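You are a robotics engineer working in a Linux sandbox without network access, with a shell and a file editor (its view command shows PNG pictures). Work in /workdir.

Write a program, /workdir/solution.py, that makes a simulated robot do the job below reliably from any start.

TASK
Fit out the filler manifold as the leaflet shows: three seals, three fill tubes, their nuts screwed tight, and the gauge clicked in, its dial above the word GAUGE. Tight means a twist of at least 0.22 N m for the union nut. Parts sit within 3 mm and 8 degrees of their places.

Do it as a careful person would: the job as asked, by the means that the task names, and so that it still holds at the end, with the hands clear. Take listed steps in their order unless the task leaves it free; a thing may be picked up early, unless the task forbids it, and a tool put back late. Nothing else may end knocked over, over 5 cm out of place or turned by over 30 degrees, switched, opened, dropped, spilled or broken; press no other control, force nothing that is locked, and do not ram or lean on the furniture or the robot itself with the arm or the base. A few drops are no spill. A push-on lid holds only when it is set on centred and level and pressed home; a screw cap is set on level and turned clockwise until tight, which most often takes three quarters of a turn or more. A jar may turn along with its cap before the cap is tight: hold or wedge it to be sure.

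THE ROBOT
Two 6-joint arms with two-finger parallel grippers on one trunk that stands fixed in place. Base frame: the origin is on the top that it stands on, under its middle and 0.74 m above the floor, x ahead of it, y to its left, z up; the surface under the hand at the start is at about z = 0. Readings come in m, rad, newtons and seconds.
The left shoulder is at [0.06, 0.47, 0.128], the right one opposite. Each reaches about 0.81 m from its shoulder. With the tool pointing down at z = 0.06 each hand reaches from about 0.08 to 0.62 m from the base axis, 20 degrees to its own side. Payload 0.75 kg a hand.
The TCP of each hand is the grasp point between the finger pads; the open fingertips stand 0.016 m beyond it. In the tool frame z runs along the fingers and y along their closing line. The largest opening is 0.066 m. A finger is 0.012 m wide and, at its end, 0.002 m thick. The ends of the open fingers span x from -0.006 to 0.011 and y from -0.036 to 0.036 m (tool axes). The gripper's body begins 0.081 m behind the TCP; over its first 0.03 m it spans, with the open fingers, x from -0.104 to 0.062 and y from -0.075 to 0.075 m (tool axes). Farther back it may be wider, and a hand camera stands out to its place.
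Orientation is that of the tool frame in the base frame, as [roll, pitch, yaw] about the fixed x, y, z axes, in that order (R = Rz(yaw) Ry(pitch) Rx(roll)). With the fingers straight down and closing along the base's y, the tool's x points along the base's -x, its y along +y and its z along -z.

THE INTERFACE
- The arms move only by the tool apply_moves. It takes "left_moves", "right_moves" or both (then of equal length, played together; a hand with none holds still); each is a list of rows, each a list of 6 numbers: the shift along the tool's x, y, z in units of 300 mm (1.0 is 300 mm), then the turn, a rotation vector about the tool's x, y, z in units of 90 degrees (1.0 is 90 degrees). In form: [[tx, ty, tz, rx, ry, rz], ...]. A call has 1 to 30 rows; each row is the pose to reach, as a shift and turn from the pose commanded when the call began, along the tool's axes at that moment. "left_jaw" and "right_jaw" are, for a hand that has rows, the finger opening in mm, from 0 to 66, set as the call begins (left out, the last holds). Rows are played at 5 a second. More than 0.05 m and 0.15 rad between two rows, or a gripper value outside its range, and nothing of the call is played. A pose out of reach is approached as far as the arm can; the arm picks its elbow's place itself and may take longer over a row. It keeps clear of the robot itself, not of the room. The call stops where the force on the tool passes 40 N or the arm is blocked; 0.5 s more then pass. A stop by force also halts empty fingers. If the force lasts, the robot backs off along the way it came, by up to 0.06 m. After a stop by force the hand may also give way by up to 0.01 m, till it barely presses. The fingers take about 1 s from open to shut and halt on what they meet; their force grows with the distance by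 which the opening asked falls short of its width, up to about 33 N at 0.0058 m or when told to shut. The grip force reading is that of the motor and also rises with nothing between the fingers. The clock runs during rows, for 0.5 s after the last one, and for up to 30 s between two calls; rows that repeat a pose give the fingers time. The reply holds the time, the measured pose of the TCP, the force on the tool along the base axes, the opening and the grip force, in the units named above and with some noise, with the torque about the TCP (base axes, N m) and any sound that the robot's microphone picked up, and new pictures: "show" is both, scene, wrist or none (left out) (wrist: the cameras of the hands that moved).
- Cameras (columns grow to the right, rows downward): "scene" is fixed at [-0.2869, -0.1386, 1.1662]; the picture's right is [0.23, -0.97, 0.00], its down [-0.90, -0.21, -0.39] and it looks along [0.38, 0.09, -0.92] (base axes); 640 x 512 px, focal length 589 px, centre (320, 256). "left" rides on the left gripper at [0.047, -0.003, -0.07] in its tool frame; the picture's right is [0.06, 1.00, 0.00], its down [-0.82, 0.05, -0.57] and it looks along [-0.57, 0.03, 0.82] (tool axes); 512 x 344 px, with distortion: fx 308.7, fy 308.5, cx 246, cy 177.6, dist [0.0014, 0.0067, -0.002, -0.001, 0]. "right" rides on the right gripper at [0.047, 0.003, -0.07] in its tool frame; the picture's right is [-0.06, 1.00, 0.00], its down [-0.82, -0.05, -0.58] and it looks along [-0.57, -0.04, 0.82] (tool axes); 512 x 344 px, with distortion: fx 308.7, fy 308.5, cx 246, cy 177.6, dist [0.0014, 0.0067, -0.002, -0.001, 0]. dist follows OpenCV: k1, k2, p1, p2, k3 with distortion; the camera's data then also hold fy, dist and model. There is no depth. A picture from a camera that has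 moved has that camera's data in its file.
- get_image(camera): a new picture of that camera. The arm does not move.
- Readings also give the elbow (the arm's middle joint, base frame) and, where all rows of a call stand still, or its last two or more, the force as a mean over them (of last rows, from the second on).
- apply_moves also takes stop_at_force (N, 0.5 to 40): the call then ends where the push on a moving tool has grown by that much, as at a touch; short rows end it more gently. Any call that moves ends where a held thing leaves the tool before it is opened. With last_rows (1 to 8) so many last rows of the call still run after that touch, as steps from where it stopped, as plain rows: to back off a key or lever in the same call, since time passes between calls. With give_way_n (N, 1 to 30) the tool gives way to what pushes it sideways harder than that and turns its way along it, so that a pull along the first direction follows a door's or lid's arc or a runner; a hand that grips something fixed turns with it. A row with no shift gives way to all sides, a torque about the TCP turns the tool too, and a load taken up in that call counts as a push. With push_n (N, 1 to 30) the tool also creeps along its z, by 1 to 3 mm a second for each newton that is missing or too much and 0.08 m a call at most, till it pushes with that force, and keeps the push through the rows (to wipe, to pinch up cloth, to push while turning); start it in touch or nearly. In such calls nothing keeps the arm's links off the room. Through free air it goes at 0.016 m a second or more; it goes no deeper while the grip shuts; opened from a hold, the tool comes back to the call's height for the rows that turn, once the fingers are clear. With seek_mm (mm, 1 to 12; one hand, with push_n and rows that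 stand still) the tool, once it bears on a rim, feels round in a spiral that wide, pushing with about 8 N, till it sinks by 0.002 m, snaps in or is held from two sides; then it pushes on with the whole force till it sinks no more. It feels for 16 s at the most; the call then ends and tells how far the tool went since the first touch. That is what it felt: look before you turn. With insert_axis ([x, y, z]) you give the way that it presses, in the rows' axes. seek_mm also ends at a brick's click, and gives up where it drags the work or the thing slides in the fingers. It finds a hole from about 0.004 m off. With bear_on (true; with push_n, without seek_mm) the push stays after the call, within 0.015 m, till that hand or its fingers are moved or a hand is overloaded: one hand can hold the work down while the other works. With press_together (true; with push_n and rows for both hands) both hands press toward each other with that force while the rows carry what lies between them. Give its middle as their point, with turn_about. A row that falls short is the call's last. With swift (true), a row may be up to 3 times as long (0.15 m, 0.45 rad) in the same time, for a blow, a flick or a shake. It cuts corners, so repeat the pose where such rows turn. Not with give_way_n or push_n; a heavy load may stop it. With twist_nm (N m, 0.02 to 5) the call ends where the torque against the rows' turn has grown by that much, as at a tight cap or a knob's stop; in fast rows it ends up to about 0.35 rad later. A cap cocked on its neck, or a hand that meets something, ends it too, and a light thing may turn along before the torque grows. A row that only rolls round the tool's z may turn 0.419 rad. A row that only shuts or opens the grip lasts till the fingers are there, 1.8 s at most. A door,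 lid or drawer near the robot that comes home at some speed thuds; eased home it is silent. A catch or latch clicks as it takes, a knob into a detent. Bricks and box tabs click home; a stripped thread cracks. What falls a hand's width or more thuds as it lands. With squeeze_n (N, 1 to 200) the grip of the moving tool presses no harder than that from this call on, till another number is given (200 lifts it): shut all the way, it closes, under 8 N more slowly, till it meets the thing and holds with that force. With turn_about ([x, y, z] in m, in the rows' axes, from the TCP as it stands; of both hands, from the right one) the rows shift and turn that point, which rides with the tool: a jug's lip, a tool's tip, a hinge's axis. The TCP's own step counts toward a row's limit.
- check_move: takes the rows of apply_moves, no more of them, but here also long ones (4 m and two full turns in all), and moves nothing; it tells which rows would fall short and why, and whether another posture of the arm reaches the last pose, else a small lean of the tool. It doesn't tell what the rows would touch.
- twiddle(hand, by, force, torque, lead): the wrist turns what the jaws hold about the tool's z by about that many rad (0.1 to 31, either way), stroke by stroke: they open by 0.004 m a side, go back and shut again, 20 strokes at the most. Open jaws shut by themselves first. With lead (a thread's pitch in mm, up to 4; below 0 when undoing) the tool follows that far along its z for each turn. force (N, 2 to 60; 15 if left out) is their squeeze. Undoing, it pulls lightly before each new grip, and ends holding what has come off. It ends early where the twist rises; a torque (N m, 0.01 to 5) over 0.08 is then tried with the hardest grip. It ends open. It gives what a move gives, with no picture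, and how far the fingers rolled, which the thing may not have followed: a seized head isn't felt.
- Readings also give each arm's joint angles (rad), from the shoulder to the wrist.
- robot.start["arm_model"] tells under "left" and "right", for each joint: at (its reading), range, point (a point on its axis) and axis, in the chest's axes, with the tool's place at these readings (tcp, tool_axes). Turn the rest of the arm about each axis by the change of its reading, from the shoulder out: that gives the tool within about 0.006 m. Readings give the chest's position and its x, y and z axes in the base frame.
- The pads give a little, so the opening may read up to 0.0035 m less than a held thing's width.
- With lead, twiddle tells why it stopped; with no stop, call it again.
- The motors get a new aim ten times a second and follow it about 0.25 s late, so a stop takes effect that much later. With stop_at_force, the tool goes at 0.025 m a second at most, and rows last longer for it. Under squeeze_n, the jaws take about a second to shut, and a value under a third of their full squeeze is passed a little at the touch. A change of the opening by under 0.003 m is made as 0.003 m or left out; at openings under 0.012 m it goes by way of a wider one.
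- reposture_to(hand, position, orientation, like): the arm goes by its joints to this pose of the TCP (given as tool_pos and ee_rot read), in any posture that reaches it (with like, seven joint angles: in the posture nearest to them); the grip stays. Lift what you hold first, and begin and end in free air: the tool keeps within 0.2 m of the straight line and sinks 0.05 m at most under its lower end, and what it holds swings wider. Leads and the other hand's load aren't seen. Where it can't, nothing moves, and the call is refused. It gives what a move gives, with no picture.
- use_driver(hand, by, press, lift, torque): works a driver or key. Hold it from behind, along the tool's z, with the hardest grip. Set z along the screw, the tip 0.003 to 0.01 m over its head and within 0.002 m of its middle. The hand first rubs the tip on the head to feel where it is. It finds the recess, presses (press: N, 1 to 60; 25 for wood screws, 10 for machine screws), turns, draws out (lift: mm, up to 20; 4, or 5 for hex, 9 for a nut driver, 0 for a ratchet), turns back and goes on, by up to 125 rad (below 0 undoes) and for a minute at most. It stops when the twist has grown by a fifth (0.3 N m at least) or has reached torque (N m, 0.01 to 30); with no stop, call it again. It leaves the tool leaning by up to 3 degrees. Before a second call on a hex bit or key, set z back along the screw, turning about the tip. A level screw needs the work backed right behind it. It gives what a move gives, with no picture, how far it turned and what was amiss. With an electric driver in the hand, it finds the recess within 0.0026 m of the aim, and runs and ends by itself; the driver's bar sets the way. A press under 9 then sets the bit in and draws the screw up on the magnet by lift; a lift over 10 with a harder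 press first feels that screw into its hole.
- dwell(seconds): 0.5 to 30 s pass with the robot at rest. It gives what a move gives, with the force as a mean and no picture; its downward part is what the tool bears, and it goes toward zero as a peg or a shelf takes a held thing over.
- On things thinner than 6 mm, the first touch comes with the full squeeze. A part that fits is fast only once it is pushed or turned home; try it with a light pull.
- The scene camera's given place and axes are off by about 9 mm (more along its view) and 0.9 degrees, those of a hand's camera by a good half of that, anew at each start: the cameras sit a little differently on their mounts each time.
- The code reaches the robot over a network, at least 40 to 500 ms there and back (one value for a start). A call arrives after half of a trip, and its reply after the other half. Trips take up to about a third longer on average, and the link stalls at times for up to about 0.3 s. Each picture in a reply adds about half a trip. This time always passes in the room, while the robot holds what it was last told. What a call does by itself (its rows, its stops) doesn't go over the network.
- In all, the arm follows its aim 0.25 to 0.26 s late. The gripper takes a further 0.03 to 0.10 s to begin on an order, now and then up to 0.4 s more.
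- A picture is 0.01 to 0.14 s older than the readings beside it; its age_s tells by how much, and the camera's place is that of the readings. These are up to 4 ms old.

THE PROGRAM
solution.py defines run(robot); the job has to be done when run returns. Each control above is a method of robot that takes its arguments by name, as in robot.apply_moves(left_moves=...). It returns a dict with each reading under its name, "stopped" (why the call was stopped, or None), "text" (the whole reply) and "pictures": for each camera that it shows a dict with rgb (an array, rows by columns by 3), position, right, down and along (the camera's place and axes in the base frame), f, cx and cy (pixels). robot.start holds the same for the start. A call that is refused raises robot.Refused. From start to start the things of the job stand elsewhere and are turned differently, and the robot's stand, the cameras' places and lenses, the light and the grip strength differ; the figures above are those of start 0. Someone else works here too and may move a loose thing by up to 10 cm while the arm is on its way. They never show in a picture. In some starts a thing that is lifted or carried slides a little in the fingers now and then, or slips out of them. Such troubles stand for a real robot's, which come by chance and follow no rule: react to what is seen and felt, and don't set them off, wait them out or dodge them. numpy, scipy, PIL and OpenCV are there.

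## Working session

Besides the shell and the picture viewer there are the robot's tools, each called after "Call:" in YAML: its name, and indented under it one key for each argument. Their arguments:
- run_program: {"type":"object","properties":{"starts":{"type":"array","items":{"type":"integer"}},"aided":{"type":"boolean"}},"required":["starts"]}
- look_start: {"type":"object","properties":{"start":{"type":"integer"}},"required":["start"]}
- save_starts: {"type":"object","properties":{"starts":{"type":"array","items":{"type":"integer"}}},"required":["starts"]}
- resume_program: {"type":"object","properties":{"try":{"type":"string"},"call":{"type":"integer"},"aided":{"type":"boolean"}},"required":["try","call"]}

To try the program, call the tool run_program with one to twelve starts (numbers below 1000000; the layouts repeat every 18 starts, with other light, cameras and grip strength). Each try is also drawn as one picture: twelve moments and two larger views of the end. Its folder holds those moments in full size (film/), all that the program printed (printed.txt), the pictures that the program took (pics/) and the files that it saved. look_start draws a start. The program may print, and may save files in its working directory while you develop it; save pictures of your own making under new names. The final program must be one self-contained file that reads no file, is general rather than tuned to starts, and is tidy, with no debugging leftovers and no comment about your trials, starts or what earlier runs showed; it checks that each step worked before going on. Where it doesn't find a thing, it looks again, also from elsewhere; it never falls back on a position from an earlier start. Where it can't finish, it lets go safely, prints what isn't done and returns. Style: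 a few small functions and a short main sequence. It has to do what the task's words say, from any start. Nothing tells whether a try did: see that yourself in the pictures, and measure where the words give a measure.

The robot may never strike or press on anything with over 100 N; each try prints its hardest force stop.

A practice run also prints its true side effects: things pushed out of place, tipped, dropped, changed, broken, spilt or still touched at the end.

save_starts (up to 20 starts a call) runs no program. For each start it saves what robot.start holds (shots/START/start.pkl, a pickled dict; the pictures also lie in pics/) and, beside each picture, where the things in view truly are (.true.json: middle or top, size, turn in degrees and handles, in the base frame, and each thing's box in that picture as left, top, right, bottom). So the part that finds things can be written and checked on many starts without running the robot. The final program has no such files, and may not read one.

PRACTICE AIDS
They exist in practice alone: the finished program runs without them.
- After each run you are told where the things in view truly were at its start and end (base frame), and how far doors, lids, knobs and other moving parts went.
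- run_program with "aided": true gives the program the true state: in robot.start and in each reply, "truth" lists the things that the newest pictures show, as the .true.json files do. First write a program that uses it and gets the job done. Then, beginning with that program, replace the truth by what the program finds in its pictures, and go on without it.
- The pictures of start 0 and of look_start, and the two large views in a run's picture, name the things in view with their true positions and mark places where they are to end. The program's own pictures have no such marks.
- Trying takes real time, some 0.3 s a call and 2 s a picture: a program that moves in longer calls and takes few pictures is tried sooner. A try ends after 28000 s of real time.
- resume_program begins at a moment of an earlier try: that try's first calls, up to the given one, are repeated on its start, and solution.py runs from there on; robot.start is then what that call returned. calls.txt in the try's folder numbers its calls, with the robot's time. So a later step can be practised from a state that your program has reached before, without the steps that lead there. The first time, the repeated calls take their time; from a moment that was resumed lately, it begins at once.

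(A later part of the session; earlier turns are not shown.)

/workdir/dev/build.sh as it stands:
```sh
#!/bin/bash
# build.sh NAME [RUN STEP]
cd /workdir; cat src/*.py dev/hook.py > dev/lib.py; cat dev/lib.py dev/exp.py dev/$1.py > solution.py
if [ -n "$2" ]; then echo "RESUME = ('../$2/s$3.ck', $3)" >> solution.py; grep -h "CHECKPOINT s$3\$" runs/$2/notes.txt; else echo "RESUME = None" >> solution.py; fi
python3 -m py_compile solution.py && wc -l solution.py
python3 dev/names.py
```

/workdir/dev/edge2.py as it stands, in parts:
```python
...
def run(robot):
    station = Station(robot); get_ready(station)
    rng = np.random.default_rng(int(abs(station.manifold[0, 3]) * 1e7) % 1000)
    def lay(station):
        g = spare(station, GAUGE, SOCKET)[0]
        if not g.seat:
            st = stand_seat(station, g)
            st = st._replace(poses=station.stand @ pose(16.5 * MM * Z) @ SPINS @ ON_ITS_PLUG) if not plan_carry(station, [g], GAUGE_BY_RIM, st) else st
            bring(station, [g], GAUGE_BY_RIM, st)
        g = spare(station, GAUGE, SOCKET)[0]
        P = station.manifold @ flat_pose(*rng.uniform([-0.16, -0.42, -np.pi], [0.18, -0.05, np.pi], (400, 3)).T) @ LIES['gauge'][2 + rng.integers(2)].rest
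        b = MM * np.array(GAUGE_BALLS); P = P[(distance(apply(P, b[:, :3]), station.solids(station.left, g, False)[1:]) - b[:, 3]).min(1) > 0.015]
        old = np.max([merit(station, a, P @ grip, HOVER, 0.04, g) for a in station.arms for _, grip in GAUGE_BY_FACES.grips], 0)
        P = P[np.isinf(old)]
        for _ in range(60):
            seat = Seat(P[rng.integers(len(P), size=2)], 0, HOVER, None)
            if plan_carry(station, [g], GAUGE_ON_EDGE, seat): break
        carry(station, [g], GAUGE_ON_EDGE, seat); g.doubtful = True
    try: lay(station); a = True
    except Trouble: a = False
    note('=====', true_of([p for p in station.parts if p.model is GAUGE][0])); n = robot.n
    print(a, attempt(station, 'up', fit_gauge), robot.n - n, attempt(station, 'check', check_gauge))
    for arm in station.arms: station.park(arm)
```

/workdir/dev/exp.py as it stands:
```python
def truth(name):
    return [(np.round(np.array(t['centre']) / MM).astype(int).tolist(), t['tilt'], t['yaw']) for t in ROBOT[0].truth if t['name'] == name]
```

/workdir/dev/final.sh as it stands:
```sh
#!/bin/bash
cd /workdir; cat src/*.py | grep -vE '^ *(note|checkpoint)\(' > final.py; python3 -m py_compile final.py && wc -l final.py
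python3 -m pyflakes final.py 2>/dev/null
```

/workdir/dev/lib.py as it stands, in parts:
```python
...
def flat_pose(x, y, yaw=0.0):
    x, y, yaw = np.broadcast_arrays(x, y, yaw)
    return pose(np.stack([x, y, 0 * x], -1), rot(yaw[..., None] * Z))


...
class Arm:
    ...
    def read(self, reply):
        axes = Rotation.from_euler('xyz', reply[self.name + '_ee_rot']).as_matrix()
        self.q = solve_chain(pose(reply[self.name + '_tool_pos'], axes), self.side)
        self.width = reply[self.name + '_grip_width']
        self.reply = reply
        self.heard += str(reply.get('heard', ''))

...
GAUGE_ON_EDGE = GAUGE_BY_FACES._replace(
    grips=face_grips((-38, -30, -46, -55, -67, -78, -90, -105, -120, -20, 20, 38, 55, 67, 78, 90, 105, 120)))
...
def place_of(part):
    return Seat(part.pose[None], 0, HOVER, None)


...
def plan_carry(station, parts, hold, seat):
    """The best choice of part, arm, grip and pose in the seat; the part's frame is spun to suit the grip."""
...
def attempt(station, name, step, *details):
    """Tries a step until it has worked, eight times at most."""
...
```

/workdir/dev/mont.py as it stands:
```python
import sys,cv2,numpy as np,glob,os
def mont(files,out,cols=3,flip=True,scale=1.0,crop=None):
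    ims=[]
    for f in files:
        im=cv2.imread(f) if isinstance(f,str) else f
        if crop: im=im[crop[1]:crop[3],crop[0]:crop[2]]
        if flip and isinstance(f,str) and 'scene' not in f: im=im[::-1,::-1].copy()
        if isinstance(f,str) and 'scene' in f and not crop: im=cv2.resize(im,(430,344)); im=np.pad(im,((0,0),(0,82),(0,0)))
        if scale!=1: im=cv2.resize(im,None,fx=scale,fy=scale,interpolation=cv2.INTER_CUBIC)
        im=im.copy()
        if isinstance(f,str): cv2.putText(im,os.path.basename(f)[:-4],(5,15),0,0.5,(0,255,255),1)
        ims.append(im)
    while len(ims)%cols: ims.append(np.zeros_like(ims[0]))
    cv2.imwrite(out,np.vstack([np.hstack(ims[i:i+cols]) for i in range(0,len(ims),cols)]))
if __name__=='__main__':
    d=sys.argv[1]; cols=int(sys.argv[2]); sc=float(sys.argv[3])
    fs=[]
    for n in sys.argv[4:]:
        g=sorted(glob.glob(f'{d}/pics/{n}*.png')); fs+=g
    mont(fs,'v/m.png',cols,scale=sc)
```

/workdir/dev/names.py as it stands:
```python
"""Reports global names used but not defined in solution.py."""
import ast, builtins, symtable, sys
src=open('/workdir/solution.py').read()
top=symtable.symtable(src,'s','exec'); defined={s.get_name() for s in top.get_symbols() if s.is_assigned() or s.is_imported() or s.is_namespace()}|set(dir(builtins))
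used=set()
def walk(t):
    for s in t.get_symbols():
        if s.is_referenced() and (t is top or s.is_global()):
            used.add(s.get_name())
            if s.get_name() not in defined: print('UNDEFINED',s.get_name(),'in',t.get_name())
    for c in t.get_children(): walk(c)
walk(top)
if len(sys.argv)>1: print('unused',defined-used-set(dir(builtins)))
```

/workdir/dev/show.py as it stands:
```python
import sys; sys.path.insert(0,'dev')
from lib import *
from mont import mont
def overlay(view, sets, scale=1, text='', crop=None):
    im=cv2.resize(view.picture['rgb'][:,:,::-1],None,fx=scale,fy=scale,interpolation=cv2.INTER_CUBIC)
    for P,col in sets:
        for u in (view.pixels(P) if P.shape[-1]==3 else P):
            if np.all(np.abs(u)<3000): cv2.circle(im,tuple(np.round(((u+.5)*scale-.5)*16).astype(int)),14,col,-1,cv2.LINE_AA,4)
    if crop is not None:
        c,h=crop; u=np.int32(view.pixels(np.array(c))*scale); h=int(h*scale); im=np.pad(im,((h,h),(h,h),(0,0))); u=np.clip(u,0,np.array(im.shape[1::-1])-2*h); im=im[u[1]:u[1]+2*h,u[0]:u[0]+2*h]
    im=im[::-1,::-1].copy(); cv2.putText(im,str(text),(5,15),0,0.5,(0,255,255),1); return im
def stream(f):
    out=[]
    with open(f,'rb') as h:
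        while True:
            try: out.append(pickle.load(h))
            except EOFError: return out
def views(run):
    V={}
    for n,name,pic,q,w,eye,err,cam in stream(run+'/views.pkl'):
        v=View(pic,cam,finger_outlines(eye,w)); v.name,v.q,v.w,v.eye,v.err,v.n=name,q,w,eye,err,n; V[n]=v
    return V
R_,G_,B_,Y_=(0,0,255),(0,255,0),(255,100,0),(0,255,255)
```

```bash
cd /workdir; tail -25 runs/051_start171/notes.txt | cut -c1-220; echo; tail -8 runs/051_start171/printed.txt | cut -c1-200; echo; grep -n "TROUBLE\|=====\|plan\|again" runs/051_start163/notes.txt | cut -c1-170
```

```text
[61] survey ['leaflet', 'gauge stand']
[62] survey ['leaflet', 'gauge stand']
[63] survey ['leaflet', 'gauge stand']
[65] fixture tube rack 5 0.8157 0.8105 [ 52.491 309.908  -0.181   0.002   0.      0.64 ] [0.076 0.075]
[65] fixture tube rack 2 0.3185 0.6851 [-237.453  416.802   -1.842    0.001    0.    1566.232] [1.177 0.542]
[65] fixture tube rack 2 0.315 0.6877 [ -237.205   452.213    -1.695    -0.        0.001 -1574.356] [1.698 0.505]
[65] fixture tube rack 1 0.2222 0.6923 [ -239.45   -308.003    -0.002    -0.       -0.    -1574.984] [12.     0.747]
[65] fixture tube rack 1 0.2273 0.6923 [ -239.055  -232.975     0.016    -0.       -0.    -1577.136] [12.     0.746]
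[65] fixture tube rack 1 0.236 0.6923 [ -239.534  -332.479     0.018    -0.       -0.    -1573.619] [0.812 0.747]
[65] survey ['leaflet', 'gauge stand', 'tube rack']
[68] stand 0.8158 [ 0.457 -0.139 -0.89  -0.111  0.186  2.157]
[68] plan gauge -0.4258 right pitch -30.0071 [ 1.801  0.176  2.203  0.806  0.679 -1.69 ] [ 1.189  0.256  2.196 -0.039  1.723  0.044]
[68] plan gauge -0.4258 right pitch -30.0071 [ 1.801  0.176  2.203  0.806  0.679 -1.69 ] [ 1.189  0.256  2.196 -0.039  1.723  0.044]
[69] again gauge 0.6 0.5215 [ -2.227  -2.193   1.78   -0.385  -0.765 -97.344]
[70] again gauge 0.4737 0.4667 [ 0.136  0.084 -0.514 -1.408  1.508  0.45 ]
[70] Traceback (most recent call last):
  File "solution.py", line 1972, in run
    try: main(robot)
         ~~~~^^^^^^^
  File "solution.py", line 2022, in run
    note('=====', true_of([p for p in station.parts if p.model is GAUGE][0])); n = robot.n
                          ~~~~~~~~~~~~~~~~~~~~~~~~~~~~~~~~~~~~~~~~~~~~~~^^^
IndexError: list index out of range

[70] real 175.67 cpu 27.9396

on.parts if p.model is GAUGE][0])); n = robot.n
                          ~~~~~~~~~~~~~~~~~~~~~~~~~~~~~~~~~~~~~~~~~~~~~~^^^
IndexError: list index out of range


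69:[48] plan gauge -0.3468 right pitch 17.0339 [0.88  0.556 1.515 0.078 1.337 0.367] [ 0.848  0.475  1.653 -0.124  1.288 -0.239]
70:[48] plan gauge -0.3468 right pitch 17.0339 [0.88  0.556 1.515 0.078 1.337 0.367] [ 0.848  0.475  1.653 -0.124  1.288 -0.239]
71:[50] again gauge 0.9481 0.9667 [ -1.108   3.803   3.845  -0.142   0.992 -10.388]
72:[51] again gauge 0.9589 0.9667 [-0.11  -0.251  0.007 -0.423  1.313 -1.579]
78:[63] plan gauge -0.2932 right pitch 24.0 [0.705 0.129 2.247 0.394 0.403 2.362] [ 1.228  0.137  2.506 -0.954  1.422  2.716]
79:[65] again gauge 0.9688 0.8333 [ 0.723  0.035  3.092  0.409  0.829 -1.387]
80:[66] again gauge 0.98 0.7667 [ 0.193 -0.118 -0.549  0.053 -0.109  0.34 ]
95:[86] ===== ([0.27, -0.39, 0.056], 0, 40.0)
96:[86] plan gauge -0.737 right pitch -30.0115 [ 0.484  0.056  2.144 -0.14   1.44   2.976] [ 0.993 -0.303  2.056  0.302  0.956 -0.702]
97:[86] plan gauge -0.737 right pitch -30.0115 [ 0.484  0.056  2.144 -0.14   1.44   2.976] [ 0.993 -0.303  2.056  0.302  0.956 -0.702]
98:[86] plan gauge -0.737 right pitch -30.0115 [ 0.484  0.056  2.144 -0.14   1.44   2.976] [ 0.993 -0.303  2.056  0.302  0.956 -0.702]
99:[88] again gauge 0.775 1 [-1.474 -0.488 -0.219  5.552  0.145  0.041]
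100:[89] again gauge 0.7872 1 [-0.014 -0.862  0.263 -4.181  1.194  0.01 ]
```

```bash
cd /workdir; grep -n "again gauge\|TROUBLE\|examined" runs/050_start171/notes.txt runs/050_start153/notes.txt runs/049_start171/notes.txt runs/040_start117/notes.txt | grep -v "no arm" | cut -c1-170 | head -24; cat > /tmp/t.py <<'EOF'
import sys; sys.path.insert(0,'dev')
from show import *
V=views('runs/051_start171'); ims=[]
T=flat_pose(-0.109,-0.134,np.radians(162))
for n in (69,70):
    ims.append(overlay(V[n],[],1.3,n))
mont(ims,'v/m.png',2)
EOF
python3 /tmp/t.py
```

```text
runs/050_start171/notes.txt:73:[58] again gauge 0.64 0.6967 [  -2.195   -2.032    1.191   -0.256   -0.554 -107.707]
runs/050_start171/notes.txt:74:[59] again gauge 0.4746 0.4667 [-0.263  0.144  0.204 -1.148  1.224  2.955]
runs/050_start171/notes.txt:75:[59] TROUBLE lay the gauge is not where it was
runs/050_start171/notes.txt:101:[69] examined gauge 0.8331 (array([-108.813, -133.931,   12.458]), array([-0.004,  0.006,  1.   ])) ([-0.124, -0.131, 0.012], 90, 72.0)
runs/050_start171/notes.txt:105:[71] again gauge 0.5577 0.5253 [ 0.387  0.075  0.429 -0.487 -0.625  7.851]
runs/050_start171/notes.txt:106:[72] again gauge 0.3279 0.4667 [ 3.303 -0.193 -1.607 -0.563  2.184  9.154]
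runs/050_start171/notes.txt:107:[72] TROUBLE lay the gauge is not where it was
runs/050_start171/notes.txt:133:[80] examined gauge 0.8157 (array([-109.098, -133.793,   12.511]), array([-0.009,  0.006,  1.   ])) ([-0.124, -0.131, 0.012], 90, 72.0)
runs/050_start171/notes.txt:137:[83] again gauge 0.449 0.4706 [ 1.15  -0.167 -0.302 -0.311  0.1   10.825]
runs/050_start171/notes.txt:138:[83] TROUBLE lay the gauge is not where it was
runs/050_start171/notes.txt:164:[94] examined gauge 0.8241 (array([-108.953, -133.982,   12.383]), array([-0.003,  0.006,  1.   ])) ([-0.124, -0.131, 0.012], 90, 72.0)
runs/050_start171/notes.txt:168:[98] again gauge 0.8974 1.0 [-0.48   0.253  1.624 -0.02   0.828 -1.979]
runs/050_start171/notes.txt:169:[99] again gauge 0.9079 1.0 [ 0.002 -0.048 -0.273 -0.005  0.3   -0.813]
runs/050_start171/notes.txt:208:[158] TROUBLE check_gauge the gauge is not seen in its place
runs/050_start171/notes.txt:210:[164] TROUBLE check_gauge the gauge is not seen in its place
runs/050_start171/notes.txt:212:[170] TROUBLE check_gauge the gauge is not seen in its place
runs/050_start171/notes.txt:214:[176] TROUBLE check_gauge the gauge is not seen in its place
runs/050_start171/notes.txt:216:[182] TROUBLE check_gauge the gauge is not seen in its place
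runs/050_start171/notes.txt:218:[188] TROUBLE check_gauge the gauge is not seen in its place
runs/050_start171/notes.txt:220:[194] TROUBLE check_gauge the gauge is not seen in its place
runs/050_start171/notes.txt:222:[200] TROUBLE check_gauge the gauge is not seen in its place
runs/050_start153/notes.txt:74:[59] again gauge 0.0471 0.0924 [15.566  4.437  7.457  0.047 -0.24   5.74 ]
runs/050_start153/notes.txt:75:[59] TROUBLE lay the gauge is not where it was
runs/050_start153/notes.txt:101:[68] examined gauge 0.8595 (array([-74.963, -54.784,  11.736]), array([-0.003, -0.007,  1.   ])) ([-0.09, -0.051, 0.012], 90, 70.0)
```

View /workdir/v/m.png

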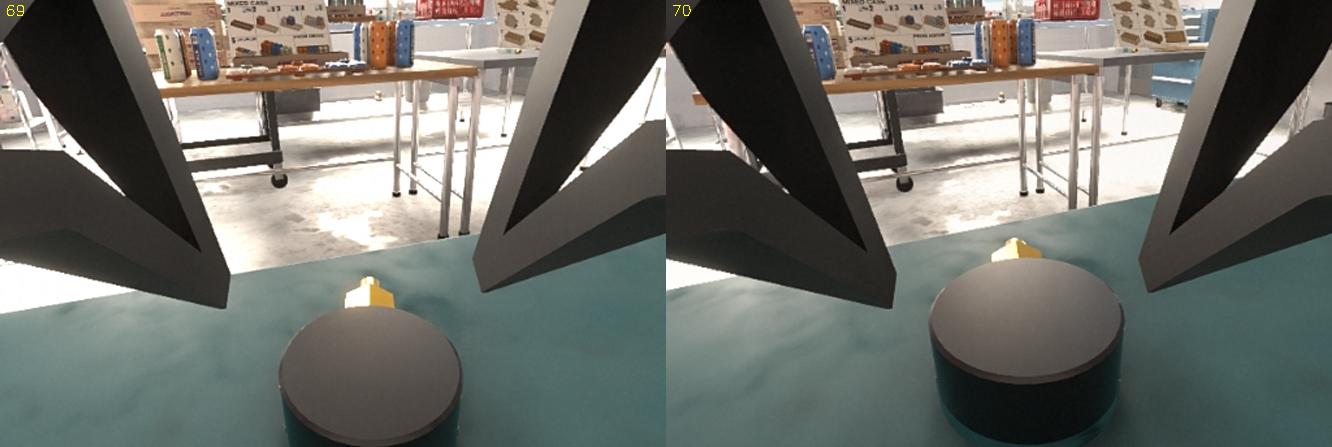

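```bash
cd /workdir; python3 - <<'EOF'
s=open('/workdir/dev/edge2.py').read().replace("""try: lay(station); a = True
    except Trouble: a = False""","""a = attempt(station, 'lay', lay); station.mishaps.clear()
    if not a: a = 'in stand'""").replace("        P = station.manifold @ flat_pose","        if g.seat and not plan_carry(station, [g], GAUGE_ON_EDGE, place_of(g)): return\n        P = station.manifold @ flat_pose")
open('/workdir/dev/edge2.py','w').write(s)
EOF
dev/build.sh edge2
```

```text
2026 solution.py
```

Call:
run_program:
  starts: [171,153]
  aided: true

```text
start 171: the program ran to its end; ended at 408 s after 131 calls; force stops 0; side effects: none; picture: runs/052_start171/film.png
truly, at the start (base frame, m): tube seal middle [0.156, 0.101, 0.005], turned -96.0 degrees; fill tube middle [-0.015, 0.31, 0.089], turned -90.0 degrees; tube seal middle [0.174, 0.224, 0.005], turned -129.0 degrees; fill tube middle [0.05, 0.31, 0.089], turned -90.0 degrees; tube seal middle [0.165, 0.039, 0.005], turned -141.0 degrees; fill tube middle [0.115, 0.31, 0.089], turned -90.0 degrees; union nut middle [0.175, -0.091, 0.012], turned 123.0 degrees; union nut middle [0.123, -0.239, 0.012], turned -104.0 degrees; pressure gauge middle [-0.124, -0.131, 0.012], turned 72.0 degrees; leaflet middle [0.346, -0.319, 0.133], turned -87.0 degrees
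truly, at the end (base frame, m): tube seal middle [0.156, 0.101, 0.005], turned -96.0 degrees; fill tube middle [-0.015, 0.31, 0.089], turned -90.0 degrees; tube seal middle [0.174, 0.224, 0.005], turned -129.0 degrees; fill tube middle [0.05, 0.31, 0.089], turned -90.0 degrees; tube seal middle [0.165, 0.039, 0.005], turned -141.0 degrees; fill tube middle [0.115, 0.31, 0.089], turned -90.0 degrees; union nut middle [0.175, -0.091, 0.012], turned 123.0 degrees; union nut middle [0.123, -0.239, 0.012], turned -104.0 degrees; pressure gauge middle [0.06, -0.105, 0.186], turned -89.0 degrees; leaflet middle [0.346, -0.319, 0.133], turned -87.0 degrees
True True 29 True

start 153: the program ran to its end; ended at 358 s after 119 calls; force stops 0; side effects: none; picture: runs/052_start153/film.png
truly, at the start (base frame, m): tube seal middle [0.156, 0.101, 0.005], turned -96.0 degrees; fill tube middle [-0.015, 0.31, 0.089], turned -90.0 degrees; tube seal middle [0.174, 0.224, 0.005], turned -129.0 degrees; fill tube middle [0.05, 0.31, 0.089], turned -90.0 degrees; tube seal middle [0.165, 0.039, 0.005], turned -141.0 degrees; fill tube middle [0.115, 0.31, 0.089], turned -90.0 degrees; union nut middle [0.027, -0.25, 0.012], turned 36.0 degrees; union nut middle [0.175, -0.092, 0.012], turned 123.0 degrees; union nut middle [0.123, -0.239, 0.012], turned -104.0 degrees; pressure gauge middle [-0.124, -0.131, 0.012], turned 72.0 degrees; leaflet middle [0.346, -0.319, 0.133], turned -87.0 degrees
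truly, at the end (base frame, m): tube seal middle [0.156, 0.101, 0.005], turned -96.0 degrees; fill tube middle [-0.015, 0.31, 0.089], turned -90.0 degrees; tube seal middle [0.174, 0.224, 0.005], turned -129.0 degrees; fill tube middle [0.05, 0.31, 0.089], turned -90.0 degrees; tube seal middle [0.165, 0.039, 0.005], turned -141.0 degrees; fill tube middle [0.115, 0.31, 0.089], turned -90.0 degrees; union nut middle [0.027, -0.25, 0.012], turned 36.0 degrees; union nut middle [0.175, -0.092, 0.012], turned 123.0 degrees; union nut middle [0.123, -0.239, 0.012], turned -104.0 degrees; pressure gauge middle [0.06, -0.105, 0.186], turned -90.0 degrees; leaflet middle [0.346, -0.319, 0.133], turned -87.0 degrees
True True 25 True
```

```bash
cd /workdir; dev/final.sh; cp final.py solution.py; python3 dev/names.py; awk 'length>120' solution.py; grep -nE "note\(|checkpoint|true_of|truth|open\(|pickle" solution.py | grep -v "note_parts"; cp final.py dev/final_053.py
```

```text
1883 final.py
```

Call:
run_program:
  starts: [178,179,180,181,182,183,184,185,186]

```text
start 178: the program ran to its end; ended at 1111 s after 609 calls; force stops 0; side effects: none; picture: runs/053_start178/film.png
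truly, at the start (base frame, m): tube seal middle [0.404, 0.215, 0.005], turned -71.0 degrees; fill tube middle [0.135, 0.31, 0.089], turned -90.0 degrees; tube seal middle [0.117, 0.185, 0.005], turned 85.0 degrees; fill tube middle [0.2, 0.31, 0.089], turned -90.0 degrees; tube seal middle [0.325, 0.079, 0.005], turned -1.0 degrees; fill tube middle [0.265, 0.31, 0.089], turned -90.0 degrees; union nut middle [0.094, 0.028, 0.012], turned 108.0 degrees; union nut middle [0.365, -0.083, 0.012], turned 41.0 degrees; union nut middle [0.242, -0.219, 0.012], turned 38.0 degrees; pressure gauge middle [0.348, -0.217, 0.012], turned 8.0 degrees; leaflet middle [0.511, -0.357, 0.133], turned -90.0 degrees
truly, at the end (base frame, m): fill tube middle [0.21, 0.115, 0.105], turned -100.0 degrees; fill tube middle [0.21, 0.039, 0.105], turned -110.0 degrees; fill tube middle [0.21, -0.035, 0.105], turned -110.0 degrees; union nut middle [0.21, 0.04, 0.155], turned 111.0 degrees; union nut middle [0.21, 0.115, 0.155], turned 18.0 degrees; union nut middle [0.21, -0.035, 0.155], turned 25.0 degrees; pressure gauge middle [0.21, -0.105, 0.186], turned -89.0 degrees; leaflet middle [0.511, -0.357, 0.133], turned -90.0 degrees

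start 179: the program ran to its end; ended at 1084 s after 606 calls; force stops 0; side effects: none; picture: runs/053_start179/film.png
truly, at the start (base frame, m): tube seal middle [0.063, 0.111, 0.005], turned 160.0 degrees; fill tube middle [0.135, 0.26, 0.089], turned -90.0 degrees; tube seal middle [0.37, -0.003, 0.005], turned -80.0 degrees; fill tube middle [0.2, 0.26, 0.089], turned -90.0 degrees; tube seal middle [0.351, 0.042, 0.005], turned -3.0 degrees; fill tube middle [0.265, 0.26, 0.089], turned -90.0 degrees; union nut middle [0.18, -0.349, 0.012], turned -82.0 degrees; union nut middle [0.093, -0.123, 0.012], turned 1.0 degrees; union nut middle [0.313, -0.097, 0.012], turned 0.0 degrees; pressure gauge middle [0.307, -0.325, 0.012], turned 57.0 degrees; leaflet middle [0.5, -0.35, 0.133], turned -92.0 degrees
truly, at the end (base frame, m): fill tube middle [0.21, 0.065, 0.105], turned -119.0 degrees; fill tube middle [0.21, -0.01, 0.105], turned -92.0 degrees; fill tube middle [0.21, -0.085, 0.105], turned -97.0 degrees; union nut middle [0.21, -0.01, 0.155], turned -5.0 degrees; union nut middle [0.21, 0.065, 0.155], turned -13.0 degrees; union nut middle [0.21, -0.085, 0.155], turned -6.0 degrees; pressure gauge middle [0.21, -0.155, 0.186], turned -89.0 degrees; leaflet middle [0.5, -0.35, 0.133], turned -92.0 degrees

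start 180: the program ran to its end; ended at 1099 s after 640 calls; force stops 0; side effects: none; picture: runs/053_start180/film.png
truly, at the start (base frame, m): tube seal middle [0.374, -0.033, 0.005], turned 160.0 degrees; fill tube middle [0.135, 0.26, 0.089], turned -90.0 degrees; tube seal middle [0.085, -0.097, 0.005], turned 148.0 degrees; fill tube middle [0.2, 0.26, 0.089], turned -90.0 degrees; tube seal middle [0.102, -0.197, 0.005], turned 59.0 degrees; fill tube middle [0.265, 0.26, 0.089], turned -90.0 degrees; union nut middle [0.091, -0.31, 0.012], turned -39.0 degrees; union nut middle [0.201, -0.285, 0.012], turned -139.0 degrees; union nut middle [0.015, -0.246, 0.012], turned 47.0 degrees; pressure gauge middle [0.275, -0.48, 0.012], turned 135.0 degrees; leaflet middle [0.462, -0.394, 0.133], turned -89.0 degrees
truly, at the end (base frame, m): fill tube middle [0.21, -0.086, 0.105], turned -123.0 degrees; fill tube middle [0.21, 0.065, 0.105], turned -122.0 degrees; fill tube middle [0.21, -0.01, 0.105], turned -93.0 degrees; union nut middle [0.21, -0.01, 0.155], turned -6.0 degrees; union nut middle [0.21, -0.085, 0.155], turned -132.0 degrees; union nut middle [0.21, 0.065, 0.155], turned -47.0 degrees; pressure gauge middle [0.21, -0.155, 0.186], turned -90.0 degrees; leaflet middle [0.462, -0.394, 0.133], turned -89.0 degrees

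start 181: the program ran to its end; ended at 1090 s after 628 calls; force stops 0; side effects: none; picture: runs/053_start181/film.png
truly, at the start (base frame, m): tube seal middle [0.011, 0.093, 0.005], turned -125.0 degrees; fill tube middle [0.135, 0.26, 0.089], turned -90.0 degrees; tube seal middle [0.059, 0.063, 0.005], turned 86.0 degrees; fill tube middle [0.2, 0.26, 0.089], turned -90.0 degrees; tube seal middle [0.296, 0.189, 0.005], turned -47.0 degrees; fill tube middle [0.265, 0.26, 0.089], turned -90.0 degrees; union nut middle [0.246, -0.269, 0.012], turned -145.0 degrees; union nut middle [0.139, -0.018, 0.012], turned -118.0 degrees; union nut middle [0.037, -0.169, 0.012], turned 139.0 degrees; pressure gauge middle [0.323, -0.131, 0.012], turned -63.0 degrees; leaflet middle [0.515, -0.374, 0.133], turned -89.0 degrees
truly, at the end (base frame, m): fill tube middle [0.21, -0.085, 0.105], turned -133.0 degrees; fill tube middle [0.21, -0.01, 0.105], turned -133.0 degrees; fill tube middle [0.21, 0.065, 0.105], turned -122.0 degrees; union nut middle [0.21, -0.085, 0.155], turned -155.0 degrees; union nut middle [0.21, -0.01, 0.155], turned -169.0 degrees; union nut middle [0.21, 0.065, 0.155], turned 66.0 degrees; pressure gauge middle [0.21, -0.155, 0.186], turned -90.0 degrees; leaflet middle [0.515, -0.374, 0.133], turned -89.0 degrees

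start 182: the program ran to its end; ended at 1113 s after 598 calls; force stops 0; side effects: none; picture: runs/053_start182/film.png
truly, at the start (base frame, m): tube seal middle [0.081, 0.121, 0.005], turned -116.0 degrees; fill tube middle [0.135, 0.26, 0.089], turned -90.0 degrees; tube seal middle [0.38, 0.16, 0.005], turned -41.0 degrees; fill tube middle [0.2, 0.26, 0.089], turned -90.0 degrees; tube seal middle [0.012, 0.136, 0.005], turned -128.0 degrees; fill tube middle [0.265, 0.26, 0.089], turned -90.0 degrees; union nut middle [0.335, -0.156, 0.012], turned 70.0 degrees; union nut middle [0.36, 0.032, 0.012], turned -130.0 degrees; union nut middle [-0.001, -0.309, 0.012], turned -171.0 degrees; pressure gauge middle [0.111, -0.147, 0.012], turned -55.0 degrees; leaflet middle [0.489, -0.379, 0.133], turned -87.0 degrees
truly, at the end (base frame, m): fill tube middle [0.21, -0.085, 0.105], turned -133.0 degrees; fill tube middle [0.21, -0.01, 0.105], turned -131.0 degrees; fill tube middle [0.21, 0.065, 0.105], turned -127.0 degrees; union nut middle [0.21, -0.085, 0.155], turned 61.0 degrees; union nut middle [0.21, 0.065, 0.155], turned -155.0 degrees; union nut middle [0.21, -0.01, 0.155], turned -155.0 degrees; pressure gauge middle [0.21, -0.155, 0.186], turned -90.0 degrees; leaflet middle [0.489, -0.379, 0.133], turned -87.0 degrees

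start 183: the program ran to its end; ended at 1148 s after 659 calls; force stops 0; side effects: none; picture: runs/053_start183/film.png
truly, at the start (base frame, m): tube seal middle [0.107, -0.157, 0.005], turned 21.0 degrees; fill tube middle [0.135, 0.21, 0.089], turned -90.0 degrees; tube seal middle [0.345, -0.229, 0.005], turned -107.0 degrees; fill tube middle [0.2, 0.21, 0.089], turned -90.0 degrees; tube seal middle [0.316, -0.184, 0.005], turned -174.0 degrees; fill tube middle [0.265, 0.21, 0.089], turned -90.0 degrees; union nut middle [0.097, -0.326, 0.012], turned 42.0 degrees; union nut middle [0.23, -0.323, 0.012], turned -173.0 degrees; union nut middle [0.024, -0.185, 0.012], turned -65.0 degrees; pressure gauge middle [0.307, -0.47, 0.018], turned 96.0 degrees; leaflet middle [0.499, -0.355, 0.133], turned -88.0 degrees
truly, at the end (base frame, m): fill tube middle [0.21, -0.135, 0.105], turned -149.0 degrees; fill tube middle [0.21, 0.014, 0.105], turned -131.0 degrees; fill tube middle [0.21, -0.06, 0.105], turned -79.0 degrees; union nut middle [0.21, -0.06, 0.155], turned 92.0 degrees; union nut middle [0.21, -0.135, 0.155], turned -173.0 degrees; union nut middle [0.21, 0.015, 0.155], turned -124.0 degrees; pressure gauge middle [0.21, -0.205, 0.186], turned -90.0 degrees; leaflet middle [0.499, -0.355, 0.133], turned -88.0 degrees

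start 184: the program ran to its end; ended at 1076 s after 600 calls; force stops 0; side effects: none; picture: runs/053_start184/film.png
truly, at the start (base frame, m): tube seal middle [0.363, 0.122, 0.005], turned -86.0 degrees; fill tube middle [0.135, 0.26, 0.089], turned -90.0 degrees; tube seal middle [0.361, 0.19, 0.005], turned -110.0 degrees; fill tube middle [0.2, 0.26, 0.089], turned -90.0 degrees; tube seal middle [0.275, 0.05, 0.005], turned 114.0 degrees; fill tube middle [0.265, 0.26, 0.089], turned -90.0 degrees; union nut middle [0.146, -0.319, 0.012], turned 142.0 degrees; union nut middle [0.111, -0.085, 0.012], turned 65.0 degrees; union nut middle [0.334, -0.109, 0.012], turned -98.0 degrees; pressure gauge middle [0.049, -0.264, 0.012], turned 169.0 degrees; leaflet middle [0.48, -0.407, 0.133], turned -92.0 degrees
truly, at the end (base frame, m): fill tube middle [0.21, -0.085, 0.105], turned -144.0 degrees; fill tube middle [0.21, -0.01, 0.105], turned -131.0 degrees; fill tube middle [0.21, 0.064, 0.105], turned -103.0 degrees; union nut middle [0.21, -0.01, 0.155], turned 175.0 degrees; union nut middle [0.21, 0.065, 0.155], turned 55.0 degrees; union nut middle [0.21, -0.085, 0.155], turned -83.0 degrees; pressure gauge middle [0.21, -0.155, 0.186], turned -89.0 degrees; leaflet middle [0.48, -0.407, 0.133], turned -92.0 degrees

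start 185: the program ran to its end; ended at 1240 s after 677 calls; force stops 0; side effects: none; picture: runs/053_start185/film.png
truly, at the start (base frame, m): tube seal middle [0.174, 0.348, 0.005], turned -164.0 degrees; fill tube middle [0.085, 0.21, 0.089], turned -90.0 degrees; tube seal middle [0.28, 0.066, 0.005], turned 155.0 degrees; fill tube middle [0.15, 0.21, 0.089], turned -90.0 degrees; tube seal middle [0.141, -0.354, 0.005], turned 21.0 degrees; fill tube middle [0.215, 0.21, 0.089], turned -90.0 degrees; union nut middle [-0.039, -0.264, 0.012], turned -86.0 degrees; union nut middle [0.351, -0.114, 0.012], turned 110.0 degrees; pressure gauge middle [0.037, -0.254, 0.012], turned -176.0 degrees; leaflet middle [0.423, -0.48, 0.133], turned -88.0 degrees
truly, at the end (base frame, m): tube seal middle [0.16, -0.135, 0.153], turned -118.0 degrees; fill tube middle [0.16, 0.014, 0.105], turned -61.0 degrees; tube seal middle [0.16, 0.015, 0.153], turned 134.0 degrees; fill tube middle [0.16, -0.06, 0.105], turned -72.0 degrees; tube seal middle [0.16, -0.06, 0.153], turned -23.0 degrees; fill tube middle [0.16, -0.135, 0.105], turned -32.0 degrees; union nut middle [0.16, -0.135, 0.155], turned -93.0 degrees; union nut middle [0.16, -0.06, 0.155], turned -135.0 degrees; union nut middle [0.16, 0.015, 0.155], turned 125.0 degrees; pressure gauge middle [0.16, -0.205, 0.186], turned -90.0 degrees; leaflet middle [0.423, -0.48, 0.133], turned -88.0 degrees

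start 186: the program ran to its end; ended at 1234 s after 666 calls; force stops 0; side effects: none; picture: runs/053_start186/film.png
truly, at the start (base frame, m): fill tube middle [0.135, 0.26, 0.089], turned -90.0 degrees; tube seal middle [0.093, -0.041, 0.005], turned 106.0 degrees; fill tube middle [0.2, 0.26, 0.089], turned -90.0 degrees; tube seal middle [0.1, -0.223, 0.005], turned -170.0 degrees; fill tube middle [0.265, 0.26, 0.089], turned -90.0 degrees; union nut middle [0.081, -0.141, 0.012], turned 62.0 degrees; union nut middle [0.327, 0.054, 0.012], turned 61.0 degrees; union nut middle [0.33, -0.3, 0.012], turned -10.0 degrees; pressure gauge middle [0.285, -0.208, 0.015], turned -58.0 degrees; leaflet middle [0.508, -0.386, 0.133], turned -88.0 degrees
truly, at the end (base frame, m): fill tube middle [0.21, -0.085, 0.105], turned -132.0 degrees; fill tube middle [0.21, 0.065, 0.105], turned -120.0 degrees; fill tube middle [0.21, -0.01, 0.105], turned -92.0 degrees; union nut middle [0.21, -0.085, 0.155], turned 12.0 degrees; union nut middle [0.21, 0.065, 0.155], turned 38.0 degrees; union nut middle [0.21, -0.01, 0.155], turned 1.0 degrees; pressure gauge middle [0.21, -0.155, 0.186], turned -90.0 degrees; leaflet middle [0.508, -0.386, 0.133], turned -88.0 degrees
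```

Call:
run_program:
  starts: [187,188,189,190,191,192,193,194,195]

```text
start 187: the program ran to its end; ended at 1126 s after 653 calls; force stops 0; side effects: none; picture: runs/054_start187/film.png
truly, at the start (base frame, m): tube seal middle [0.385, 0.088, 0.005], turned 171.0 degrees; fill tube middle [0.135, 0.26, 0.089], turned -90.0 degrees; tube seal middle [0.104, -0.196, 0.005], turned 41.0 degrees; fill tube middle [0.2, 0.26, 0.089], turned -90.0 degrees; tube seal middle [0.37, 0.036, 0.005], turned 127.0 degrees; fill tube middle [0.265, 0.26, 0.089], turned -90.0 degrees; union nut middle [0.083, -0.134, 0.012], turned 59.0 degrees; union nut middle [0.339, -0.131, 0.012], turned -138.0 degrees; union nut middle [0.025, -0.265, 0.012], turned -154.0 degrees; pressure gauge middle [0.338, -0.318, 0.012], turned -121.0 degrees; leaflet middle [0.511, -0.382, 0.133], turned -86.0 degrees
truly, at the end (base frame, m): fill tube middle [0.21, -0.085, 0.105], turned -122.0 degrees; fill tube middle [0.21, -0.01, 0.105], turned -133.0 degrees; fill tube middle [0.21, 0.065, 0.105], turned -108.0 degrees; union nut middle [0.21, -0.085, 0.155], turned 25.0 degrees; union nut middle [0.21, 0.065, 0.155], turned -133.0 degrees; union nut middle [0.21, -0.01, 0.155], turned 163.0 degrees; pressure gauge middle [0.21, -0.155, 0.186], turned -90.0 degrees; leaflet middle [0.511, -0.382, 0.133], turned -86.0 degrees

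start 188: the program ran to its end; ended at 1080 s after 625 calls; force stops 0; side effects: none; picture: runs/054_start188/film.png
truly, at the start (base frame, m): tube seal middle [0.311, 0.097, 0.005], turned -148.0 degrees; fill tube middle [0.135, 0.26, 0.089], turned -90.0 degrees; tube seal middle [0.381, 0.287, 0.005], turned 87.0 degrees; fill tube middle [0.2, 0.26, 0.089], turned -90.0 degrees; tube seal middle [0.11, -0.081, 0.005], turned -112.0 degrees; fill tube middle [0.265, 0.26, 0.089], turned -90.0 degrees; union nut middle [0.094, -0.169, 0.012], turned 89.0 degrees; union nut middle [0.378, -0.056, 0.012], turned 133.0 degrees; union nut middle [0.03, -0.284, 0.012], turned 62.0 degrees; pressure gauge middle [0.24, -0.473, 0.012], turned -173.0 degrees; leaflet middle [0.507, -0.332, 0.133], turned -87.0 degrees
truly, at the end (base frame, m): fill tube middle [0.21, -0.085, 0.105], turned -122.0 degrees; fill tube middle [0.21, 0.065, 0.105], turned -122.0 degrees; fill tube middle [0.21, -0.01, 0.105], turned -101.0 degrees; union nut middle [0.21, -0.085, 0.155], turned 41.0 degrees; union nut middle [0.21, 0.065, 0.155], turned 84.0 degrees; union nut middle [0.21, -0.01, 0.155], turned 5.0 degrees; pressure gauge middle [0.21, -0.155, 0.186], turned -90.0 degrees; leaflet middle [0.507, -0.332, 0.133], turned -87.0 degrees

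start 189: the program ran to its end; ended at 1152 s after 614 calls; force stops 0; side effects: none; picture: runs/054_start189/film.png
truly, at the start (base frame, m): tube seal middle [0.156, 0.101, 0.005], turned -96.0 degrees; fill tube middle [-0.015, 0.31, 0.089], turned -90.0 degrees; tube seal middle [0.174, 0.224, 0.005], turned -129.0 degrees; fill tube middle [0.05, 0.31, 0.089], turned -90.0 degrees; tube seal middle [0.165, 0.039, 0.005], turned -141.0 degrees; fill tube middle [0.115, 0.31, 0.089], turned -90.0 degrees; union nut middle [0.027, -0.25, 0.012], turned 36.0 degrees; union nut middle [0.175, -0.092, 0.012], turned 123.0 degrees; union nut middle [0.123, -0.239, 0.012], turned -104.0 degrees; pressure gauge middle [-0.124, -0.131, 0.012], turned 72.0 degrees; leaflet middle [0.346, -0.319, 0.133], turned -87.0 degrees
truly, at the end (base frame, m): tube seal middle [0.06, 0.04, 0.153], turned -112.0 degrees; fill tube middle [0.06, 0.115, 0.105], turned -59.0 degrees; fill tube middle [0.06, 0.04, 0.105], turned -75.0 degrees; fill tube middle [0.06, -0.035, 0.105], turned -112.0 degrees; union nut middle [0.06, 0.04, 0.155], turned 3.0 degrees; union nut middle [0.06, 0.115, 0.155], turned 75.0 degrees; union nut middle [0.06, -0.035, 0.155], turned -98.0 degrees; pressure gauge middle [0.06, -0.105, 0.186], turned -89.0 degrees; leaflet middle [0.346, -0.319, 0.133], turned -87.0 degrees

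start 190: the program ran to its end; ended at 1209 s after 652 calls; force stops 0; side effects: none; picture: runs/054_start190/film.png
truly, at the start (base frame, m): tube seal middle [0.362, -0.129, 0.005], turned 23.0 degrees; fill tube middle [0.135, 0.26, 0.089], turned -90.0 degrees; tube seal middle [0.167, -0.254, 0.005], turned -2.0 degrees; fill tube middle [0.2, 0.26, 0.089], turned -90.0 degrees; tube seal middle [0.351, -0.075, 0.005], turned 74.0 degrees; fill tube middle [0.265, 0.26, 0.089], turned -90.0 degrees; union nut middle [0.311, 0.095, 0.012], turned -83.0 degrees; union nut middle [0.257, -0.291, 0.012], turned -41.0 degrees; union nut middle [0.044, -0.238, 0.012], turned 175.0 degrees; pressure gauge middle [0.352, -0.243, 0.012], turned -58.0 degrees; leaflet middle [0.51, -0.39, 0.133], turned -92.0 degrees
truly, at the end (base frame, m): fill tube middle [0.21, -0.01, 0.105], turned -113.0 degrees; fill tube middle [0.21, 0.065, 0.105], turned -122.0 degrees; fill tube middle [0.21, -0.085, 0.105], turned -83.0 degrees; union nut middle [0.21, 0.065, 0.155], turned -123.0 degrees; union nut middle [0.21, -0.085, 0.155], turned -39.0 degrees; union nut middle [0.21, -0.01, 0.155], turned 124.0 degrees; pressure gauge middle [0.21, -0.155, 0.186], turned -90.0 degrees; leaflet middle [0.51, -0.39, 0.133], turned -92.0 degrees

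start 191: the program ran to its end; ended at 1116 s after 633 calls; force stops 0; side effects: none; picture: runs/054_start191/film.png
truly, at the start (base frame, m): tube seal middle [0.347, 0.102, 0.005], turned -58.0 degrees; fill tube middle [0.135, 0.26, 0.089], turned -90.0 degrees; tube seal middle [0.038, -0.31, 0.005], turned 170.0 degrees; fill tube middle [0.2, 0.26, 0.089], turned -90.0 degrees; tube seal middle [0.095, -0.17, 0.005], turned -84.0 degrees; fill tube middle [0.265, 0.26, 0.089], turned -90.0 degrees; union nut middle [0.344, -0.059, 0.012], turned 91.0 degrees; union nut middle [0.102, 0.018, 0.012], turned 67.0 degrees; union nut middle [0.249, -0.272, 0.012], turned -7.0 degrees; pressure gauge middle [0.403, -0.074, 0.012], turned 96.0 degrees; leaflet middle [0.513, -0.373, 0.133], turned -91.0 degrees
truly, at the end (base frame, m): fill tube middle [0.21, -0.085, 0.105], turned -142.0 degrees; fill tube middle [0.21, 0.065, 0.105], turned -115.0 degrees; fill tube middle [0.21, -0.011, 0.105], turned -92.0 degrees; union nut middle [0.21, -0.085, 0.155], turned 73.0 degrees; union nut middle [0.21, 0.065, 0.155], turned 46.0 degrees; union nut middle [0.21, -0.01, 0.155], turned 12.0 degrees; pressure gauge middle [0.21, -0.155, 0.186], turned -89.0 degrees; leaflet middle [0.513, -0.373, 0.133], turned -91.0 degrees

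start 192: the program ran to its end; ended at 1093 s after 598 calls; force stops 0; side effects: none; picture: runs/054_start192/film.png
truly, at the start (base frame, m): tube seal middle [0.378, -0.026, 0.005], turned 30.0 degrees; fill tube middle [0.135, 0.26, 0.089], turned -90.0 degrees; tube seal middle [0.313, -0.094, 0.005], turned -101.0 degrees; fill tube middle [0.2, 0.26, 0.089], turned -90.0 degrees; tube seal middle [0.393, -0.124, 0.005], turned -141.0 degrees; fill tube middle [0.265, 0.26, 0.089], turned -90.0 degrees; union nut middle [0.268, 0.174, 0.012], turned 148.0 degrees; union nut middle [0.188, -0.299, 0.012], turned 11.0 degrees; union nut middle [0.108, -0.039, 0.012], turned -173.0 degrees; pressure gauge middle [0.299, -0.156, 0.012], turned 79.0 degrees; leaflet middle [0.464, -0.424, 0.133], turned -90.0 degrees
truly, at the end (base frame, m): fill tube middle [0.21, 0.065, 0.105], turned -112.0 degrees; fill tube middle [0.21, -0.01, 0.105], turned -71.0 degrees; fill tube middle [0.21, -0.085, 0.105], turned -82.0 degrees; union nut middle [0.21, 0.065, 0.155], turned 115.0 degrees; union nut middle [0.21, -0.085, 0.155], turned 18.0 degrees; union nut middle [0.21, -0.01, 0.155], turned 174.0 degrees; pressure gauge middle [0.21, -0.155, 0.186], turned -90.0 degrees; leaflet middle [0.464, -0.424, 0.133], turned -90.0 degrees

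start 193: the program ran to its end; ended at 1232 s after 640 calls; force stops 0; side effects: none; picture: runs/054_start193/film.png
truly, at the start (base frame, m): tube seal middle [0.285, 0.394, 0.005], turned 172.0 degrees; fill tube middle [0.135, 0.31, 0.089], turned -90.0 degrees; tube seal middle [0.348, 0.197, 0.005], turned 156.0 degrees; fill tube middle [0.2, 0.31, 0.089], turned -90.0 degrees; tube seal middle [0.109, -0.006, 0.005], turned -16.0 degrees; fill tube middle [0.265, 0.31, 0.089], turned -90.0 degrees; union nut middle [0.342, -0.155, 0.012], turned -68.0 degrees; union nut middle [0.202, -0.429, 0.012], turned -103.0 degrees; union nut middle [0.361, -0.01, 0.012], turned -89.0 degrees; pressure gauge middle [0.309, -0.068, 0.012], turned 65.0 degrees; leaflet middle [0.511, -0.327, 0.133], turned -91.0 degrees
truly, at the end (base frame, m): fill tube middle [0.21, -0.035, 0.105], turned -121.0 degrees; fill tube middle [0.21, 0.04, 0.105], turned -133.0 degrees; fill tube middle [0.21, 0.115, 0.105], turned -122.0 degrees; union nut middle [0.21, -0.035, 0.155], turned -78.0 degrees; union nut middle [0.21, 0.04, 0.155], turned 148.0 degrees; union nut middle [0.21, 0.115, 0.155], turned -129.0 degrees; pressure gauge middle [0.21, -0.105, 0.186], turned -90.0 degrees; leaflet middle [0.511, -0.327, 0.133], turned -91.0 degrees

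start 194: the program ran to its end; ended at 1377 s after 655 calls; force stops 0; side effects: none; picture: runs/054_start194/film.png
truly, at the start (base frame, m): tube seal middle [0.012, -0.175, 0.005], turned 16.0 degrees; fill tube middle [0.135, 0.26, 0.089], turned -90.0 degrees; tube seal middle [0.275, 0.176, 0.005], turned -74.0 degrees; fill tube middle [0.2, 0.26, 0.089], turned -90.0 degrees; tube seal middle [0.129, -0.349, 0.005], turned 120.0 degrees; fill tube middle [0.265, 0.26, 0.089], turned -90.0 degrees; union nut middle [0.201, -0.301, 0.012], turned -86.0 degrees; union nut middle [0.13, -0.211, 0.012], turned -7.0 degrees; union nut middle [0.106, -0.1, 0.012], turned -145.0 degrees; pressure gauge middle [0.287, -0.219, 0.012], turned -2.0 degrees; leaflet middle [0.457, -0.382, 0.133], turned -86.0 degrees
truly, at the end (base frame, m): fill tube middle [0.21, -0.085, 0.105], turned -143.0 degrees; fill tube middle [0.21, 0.065, 0.105], turned -123.0 degrees; fill tube middle [0.21, -0.01, 0.105], turned -90.0 degrees; union nut middle [0.21, -0.01, 0.155], turned -96.0 degrees; union nut middle [0.21, -0.085, 0.155], turned -44.0 degrees; union nut middle [0.21, 0.065, 0.155], turned -155.0 degrees; pressure gauge middle [0.21, -0.155, 0.186], turned -90.0 degrees; leaflet middle [0.457, -0.382, 0.133], turned -86.0 degrees

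start 195: the program ran to its end; ended at 1121 s after 642 calls; force stops 0; side effects: none; picture: runs/054_start195/film.png
truly, at the start (base frame, m): tube seal middle [0.042, -0.153, 0.005], turned 31.0 degrees; fill tube middle [0.135, 0.26, 0.089], turned -90.0 degrees; tube seal middle [0.128, -0.091, 0.005], turned 67.0 degrees; fill tube middle [0.2, 0.26, 0.089], turned -90.0 degrees; tube seal middle [0.065, -0.297, 0.005], turned -118.0 degrees; fill tube middle [0.265, 0.26, 0.089], turned -90.0 degrees; union nut middle [0.204, -0.315, 0.012], turned -164.0 degrees; union nut middle [0.187, -0.248, 0.012], turned 168.0 degrees; union nut middle [0.422, -0.01, 0.012], turned -64.0 degrees; pressure gauge middle [0.219, -0.449, 0.012], turned -37.0 degrees; leaflet middle [0.481, -0.416, 0.133], turned -83.0 degrees
truly, at the end (base frame, m): fill tube middle [0.21, -0.085, 0.105], turned -142.0 degrees; fill tube middle [0.21, -0.01, 0.105], turned -133.0 degrees; fill tube middle [0.21, 0.064, 0.105], turned -123.0 degrees; union nut middle [0.21, -0.085, 0.155], turned -177.0 degrees; union nut middle [0.21, -0.01, 0.155], turned 164.0 degrees; union nut middle [0.21, 0.065, 0.155], turned -91.0 degrees; pressure gauge middle [0.21, -0.155, 0.186], turned -90.0 degrees; leaflet middle [0.481, -0.416, 0.133], turned -83.0 degrees
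```

```bash
cd /workdir; cmp solution.py dev/final_053.py && echo "solution.py is the build that ran"; for d in runs/053_* runs/054_*; do printf "%s printed:%s bytes\n" $d $(stat -c %s $d/printed.txt); done; cat runs/05[34]_*/printed.txt | head -20; ls runs/054_start194 runs/054_start194/film; head -5 runs/054_start194/calls.txt | cut -c1-200; head -25 solution.py
```

```text
solution.py is the build that ran
runs/053_start178 printed:0 bytes
runs/053_start179 printed:0 bytes
runs/053_start180 printed:0 bytes
runs/053_start181 printed:0 bytes
runs/053_start182 printed:0 bytes
runs/053_start183 printed:0 bytes
runs/053_start184 printed:0 bytes
runs/053_start185 printed:0 bytes
runs/053_start186 printed:0 bytes
runs/054_start187 printed:0 bytes
runs/054_start188 printed:0 bytes
runs/054_start189 printed:0 bytes
runs/054_start190 printed:0 bytes
runs/054_start191 printed:0 bytes
runs/054_start192 printed:0 bytes
runs/054_start193 printed:0 bytes
runs/054_start194 printed:0 bytes
runs/054_start195 printed:0 bytes
runs/054_start194:
calls.txt
film
film.png
pics
printed.txt
solution.py

runs/054_start194/film:
00_0s.png
01_38s.png
02_83s.png
03_151s.png
04_233s.png
05_330s.png
06_468s.png
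07_644s.png
08_840s.png
09_1035s.png
10_1211s.png
11_1377s.png
1 2.2 s apply_moves
2 7.2 s apply_moves
3 11.8 s apply_moves
4 14.6 s apply_moves
5 17.0 s apply_moves
"""Fits out the filler manifold: three seals, three fill tubes, three union nuts and the gauge.

Each arm calibrates itself on the manifold with its hand camera. Things are found by matching models
to those pictures, and paths are planned round them. Lengths are in m and angles in rad, in the base
frame; the tables of part dimensions are in mm.
"""
import collections
import contextlib
import functools
import itertools

import cv2
import numpy as np
from scipy.optimize import least_squares
from scipy.sparse.csgraph import dijkstra
from scipy.spatial.transform import Rotation

MM = 1e-3
DEG = np.pi / 180
X, Y, Z = np.eye(3)
RANDOM = np.random.default_rng(0)


class Trouble(Exception):
    """A step did not work."""
```

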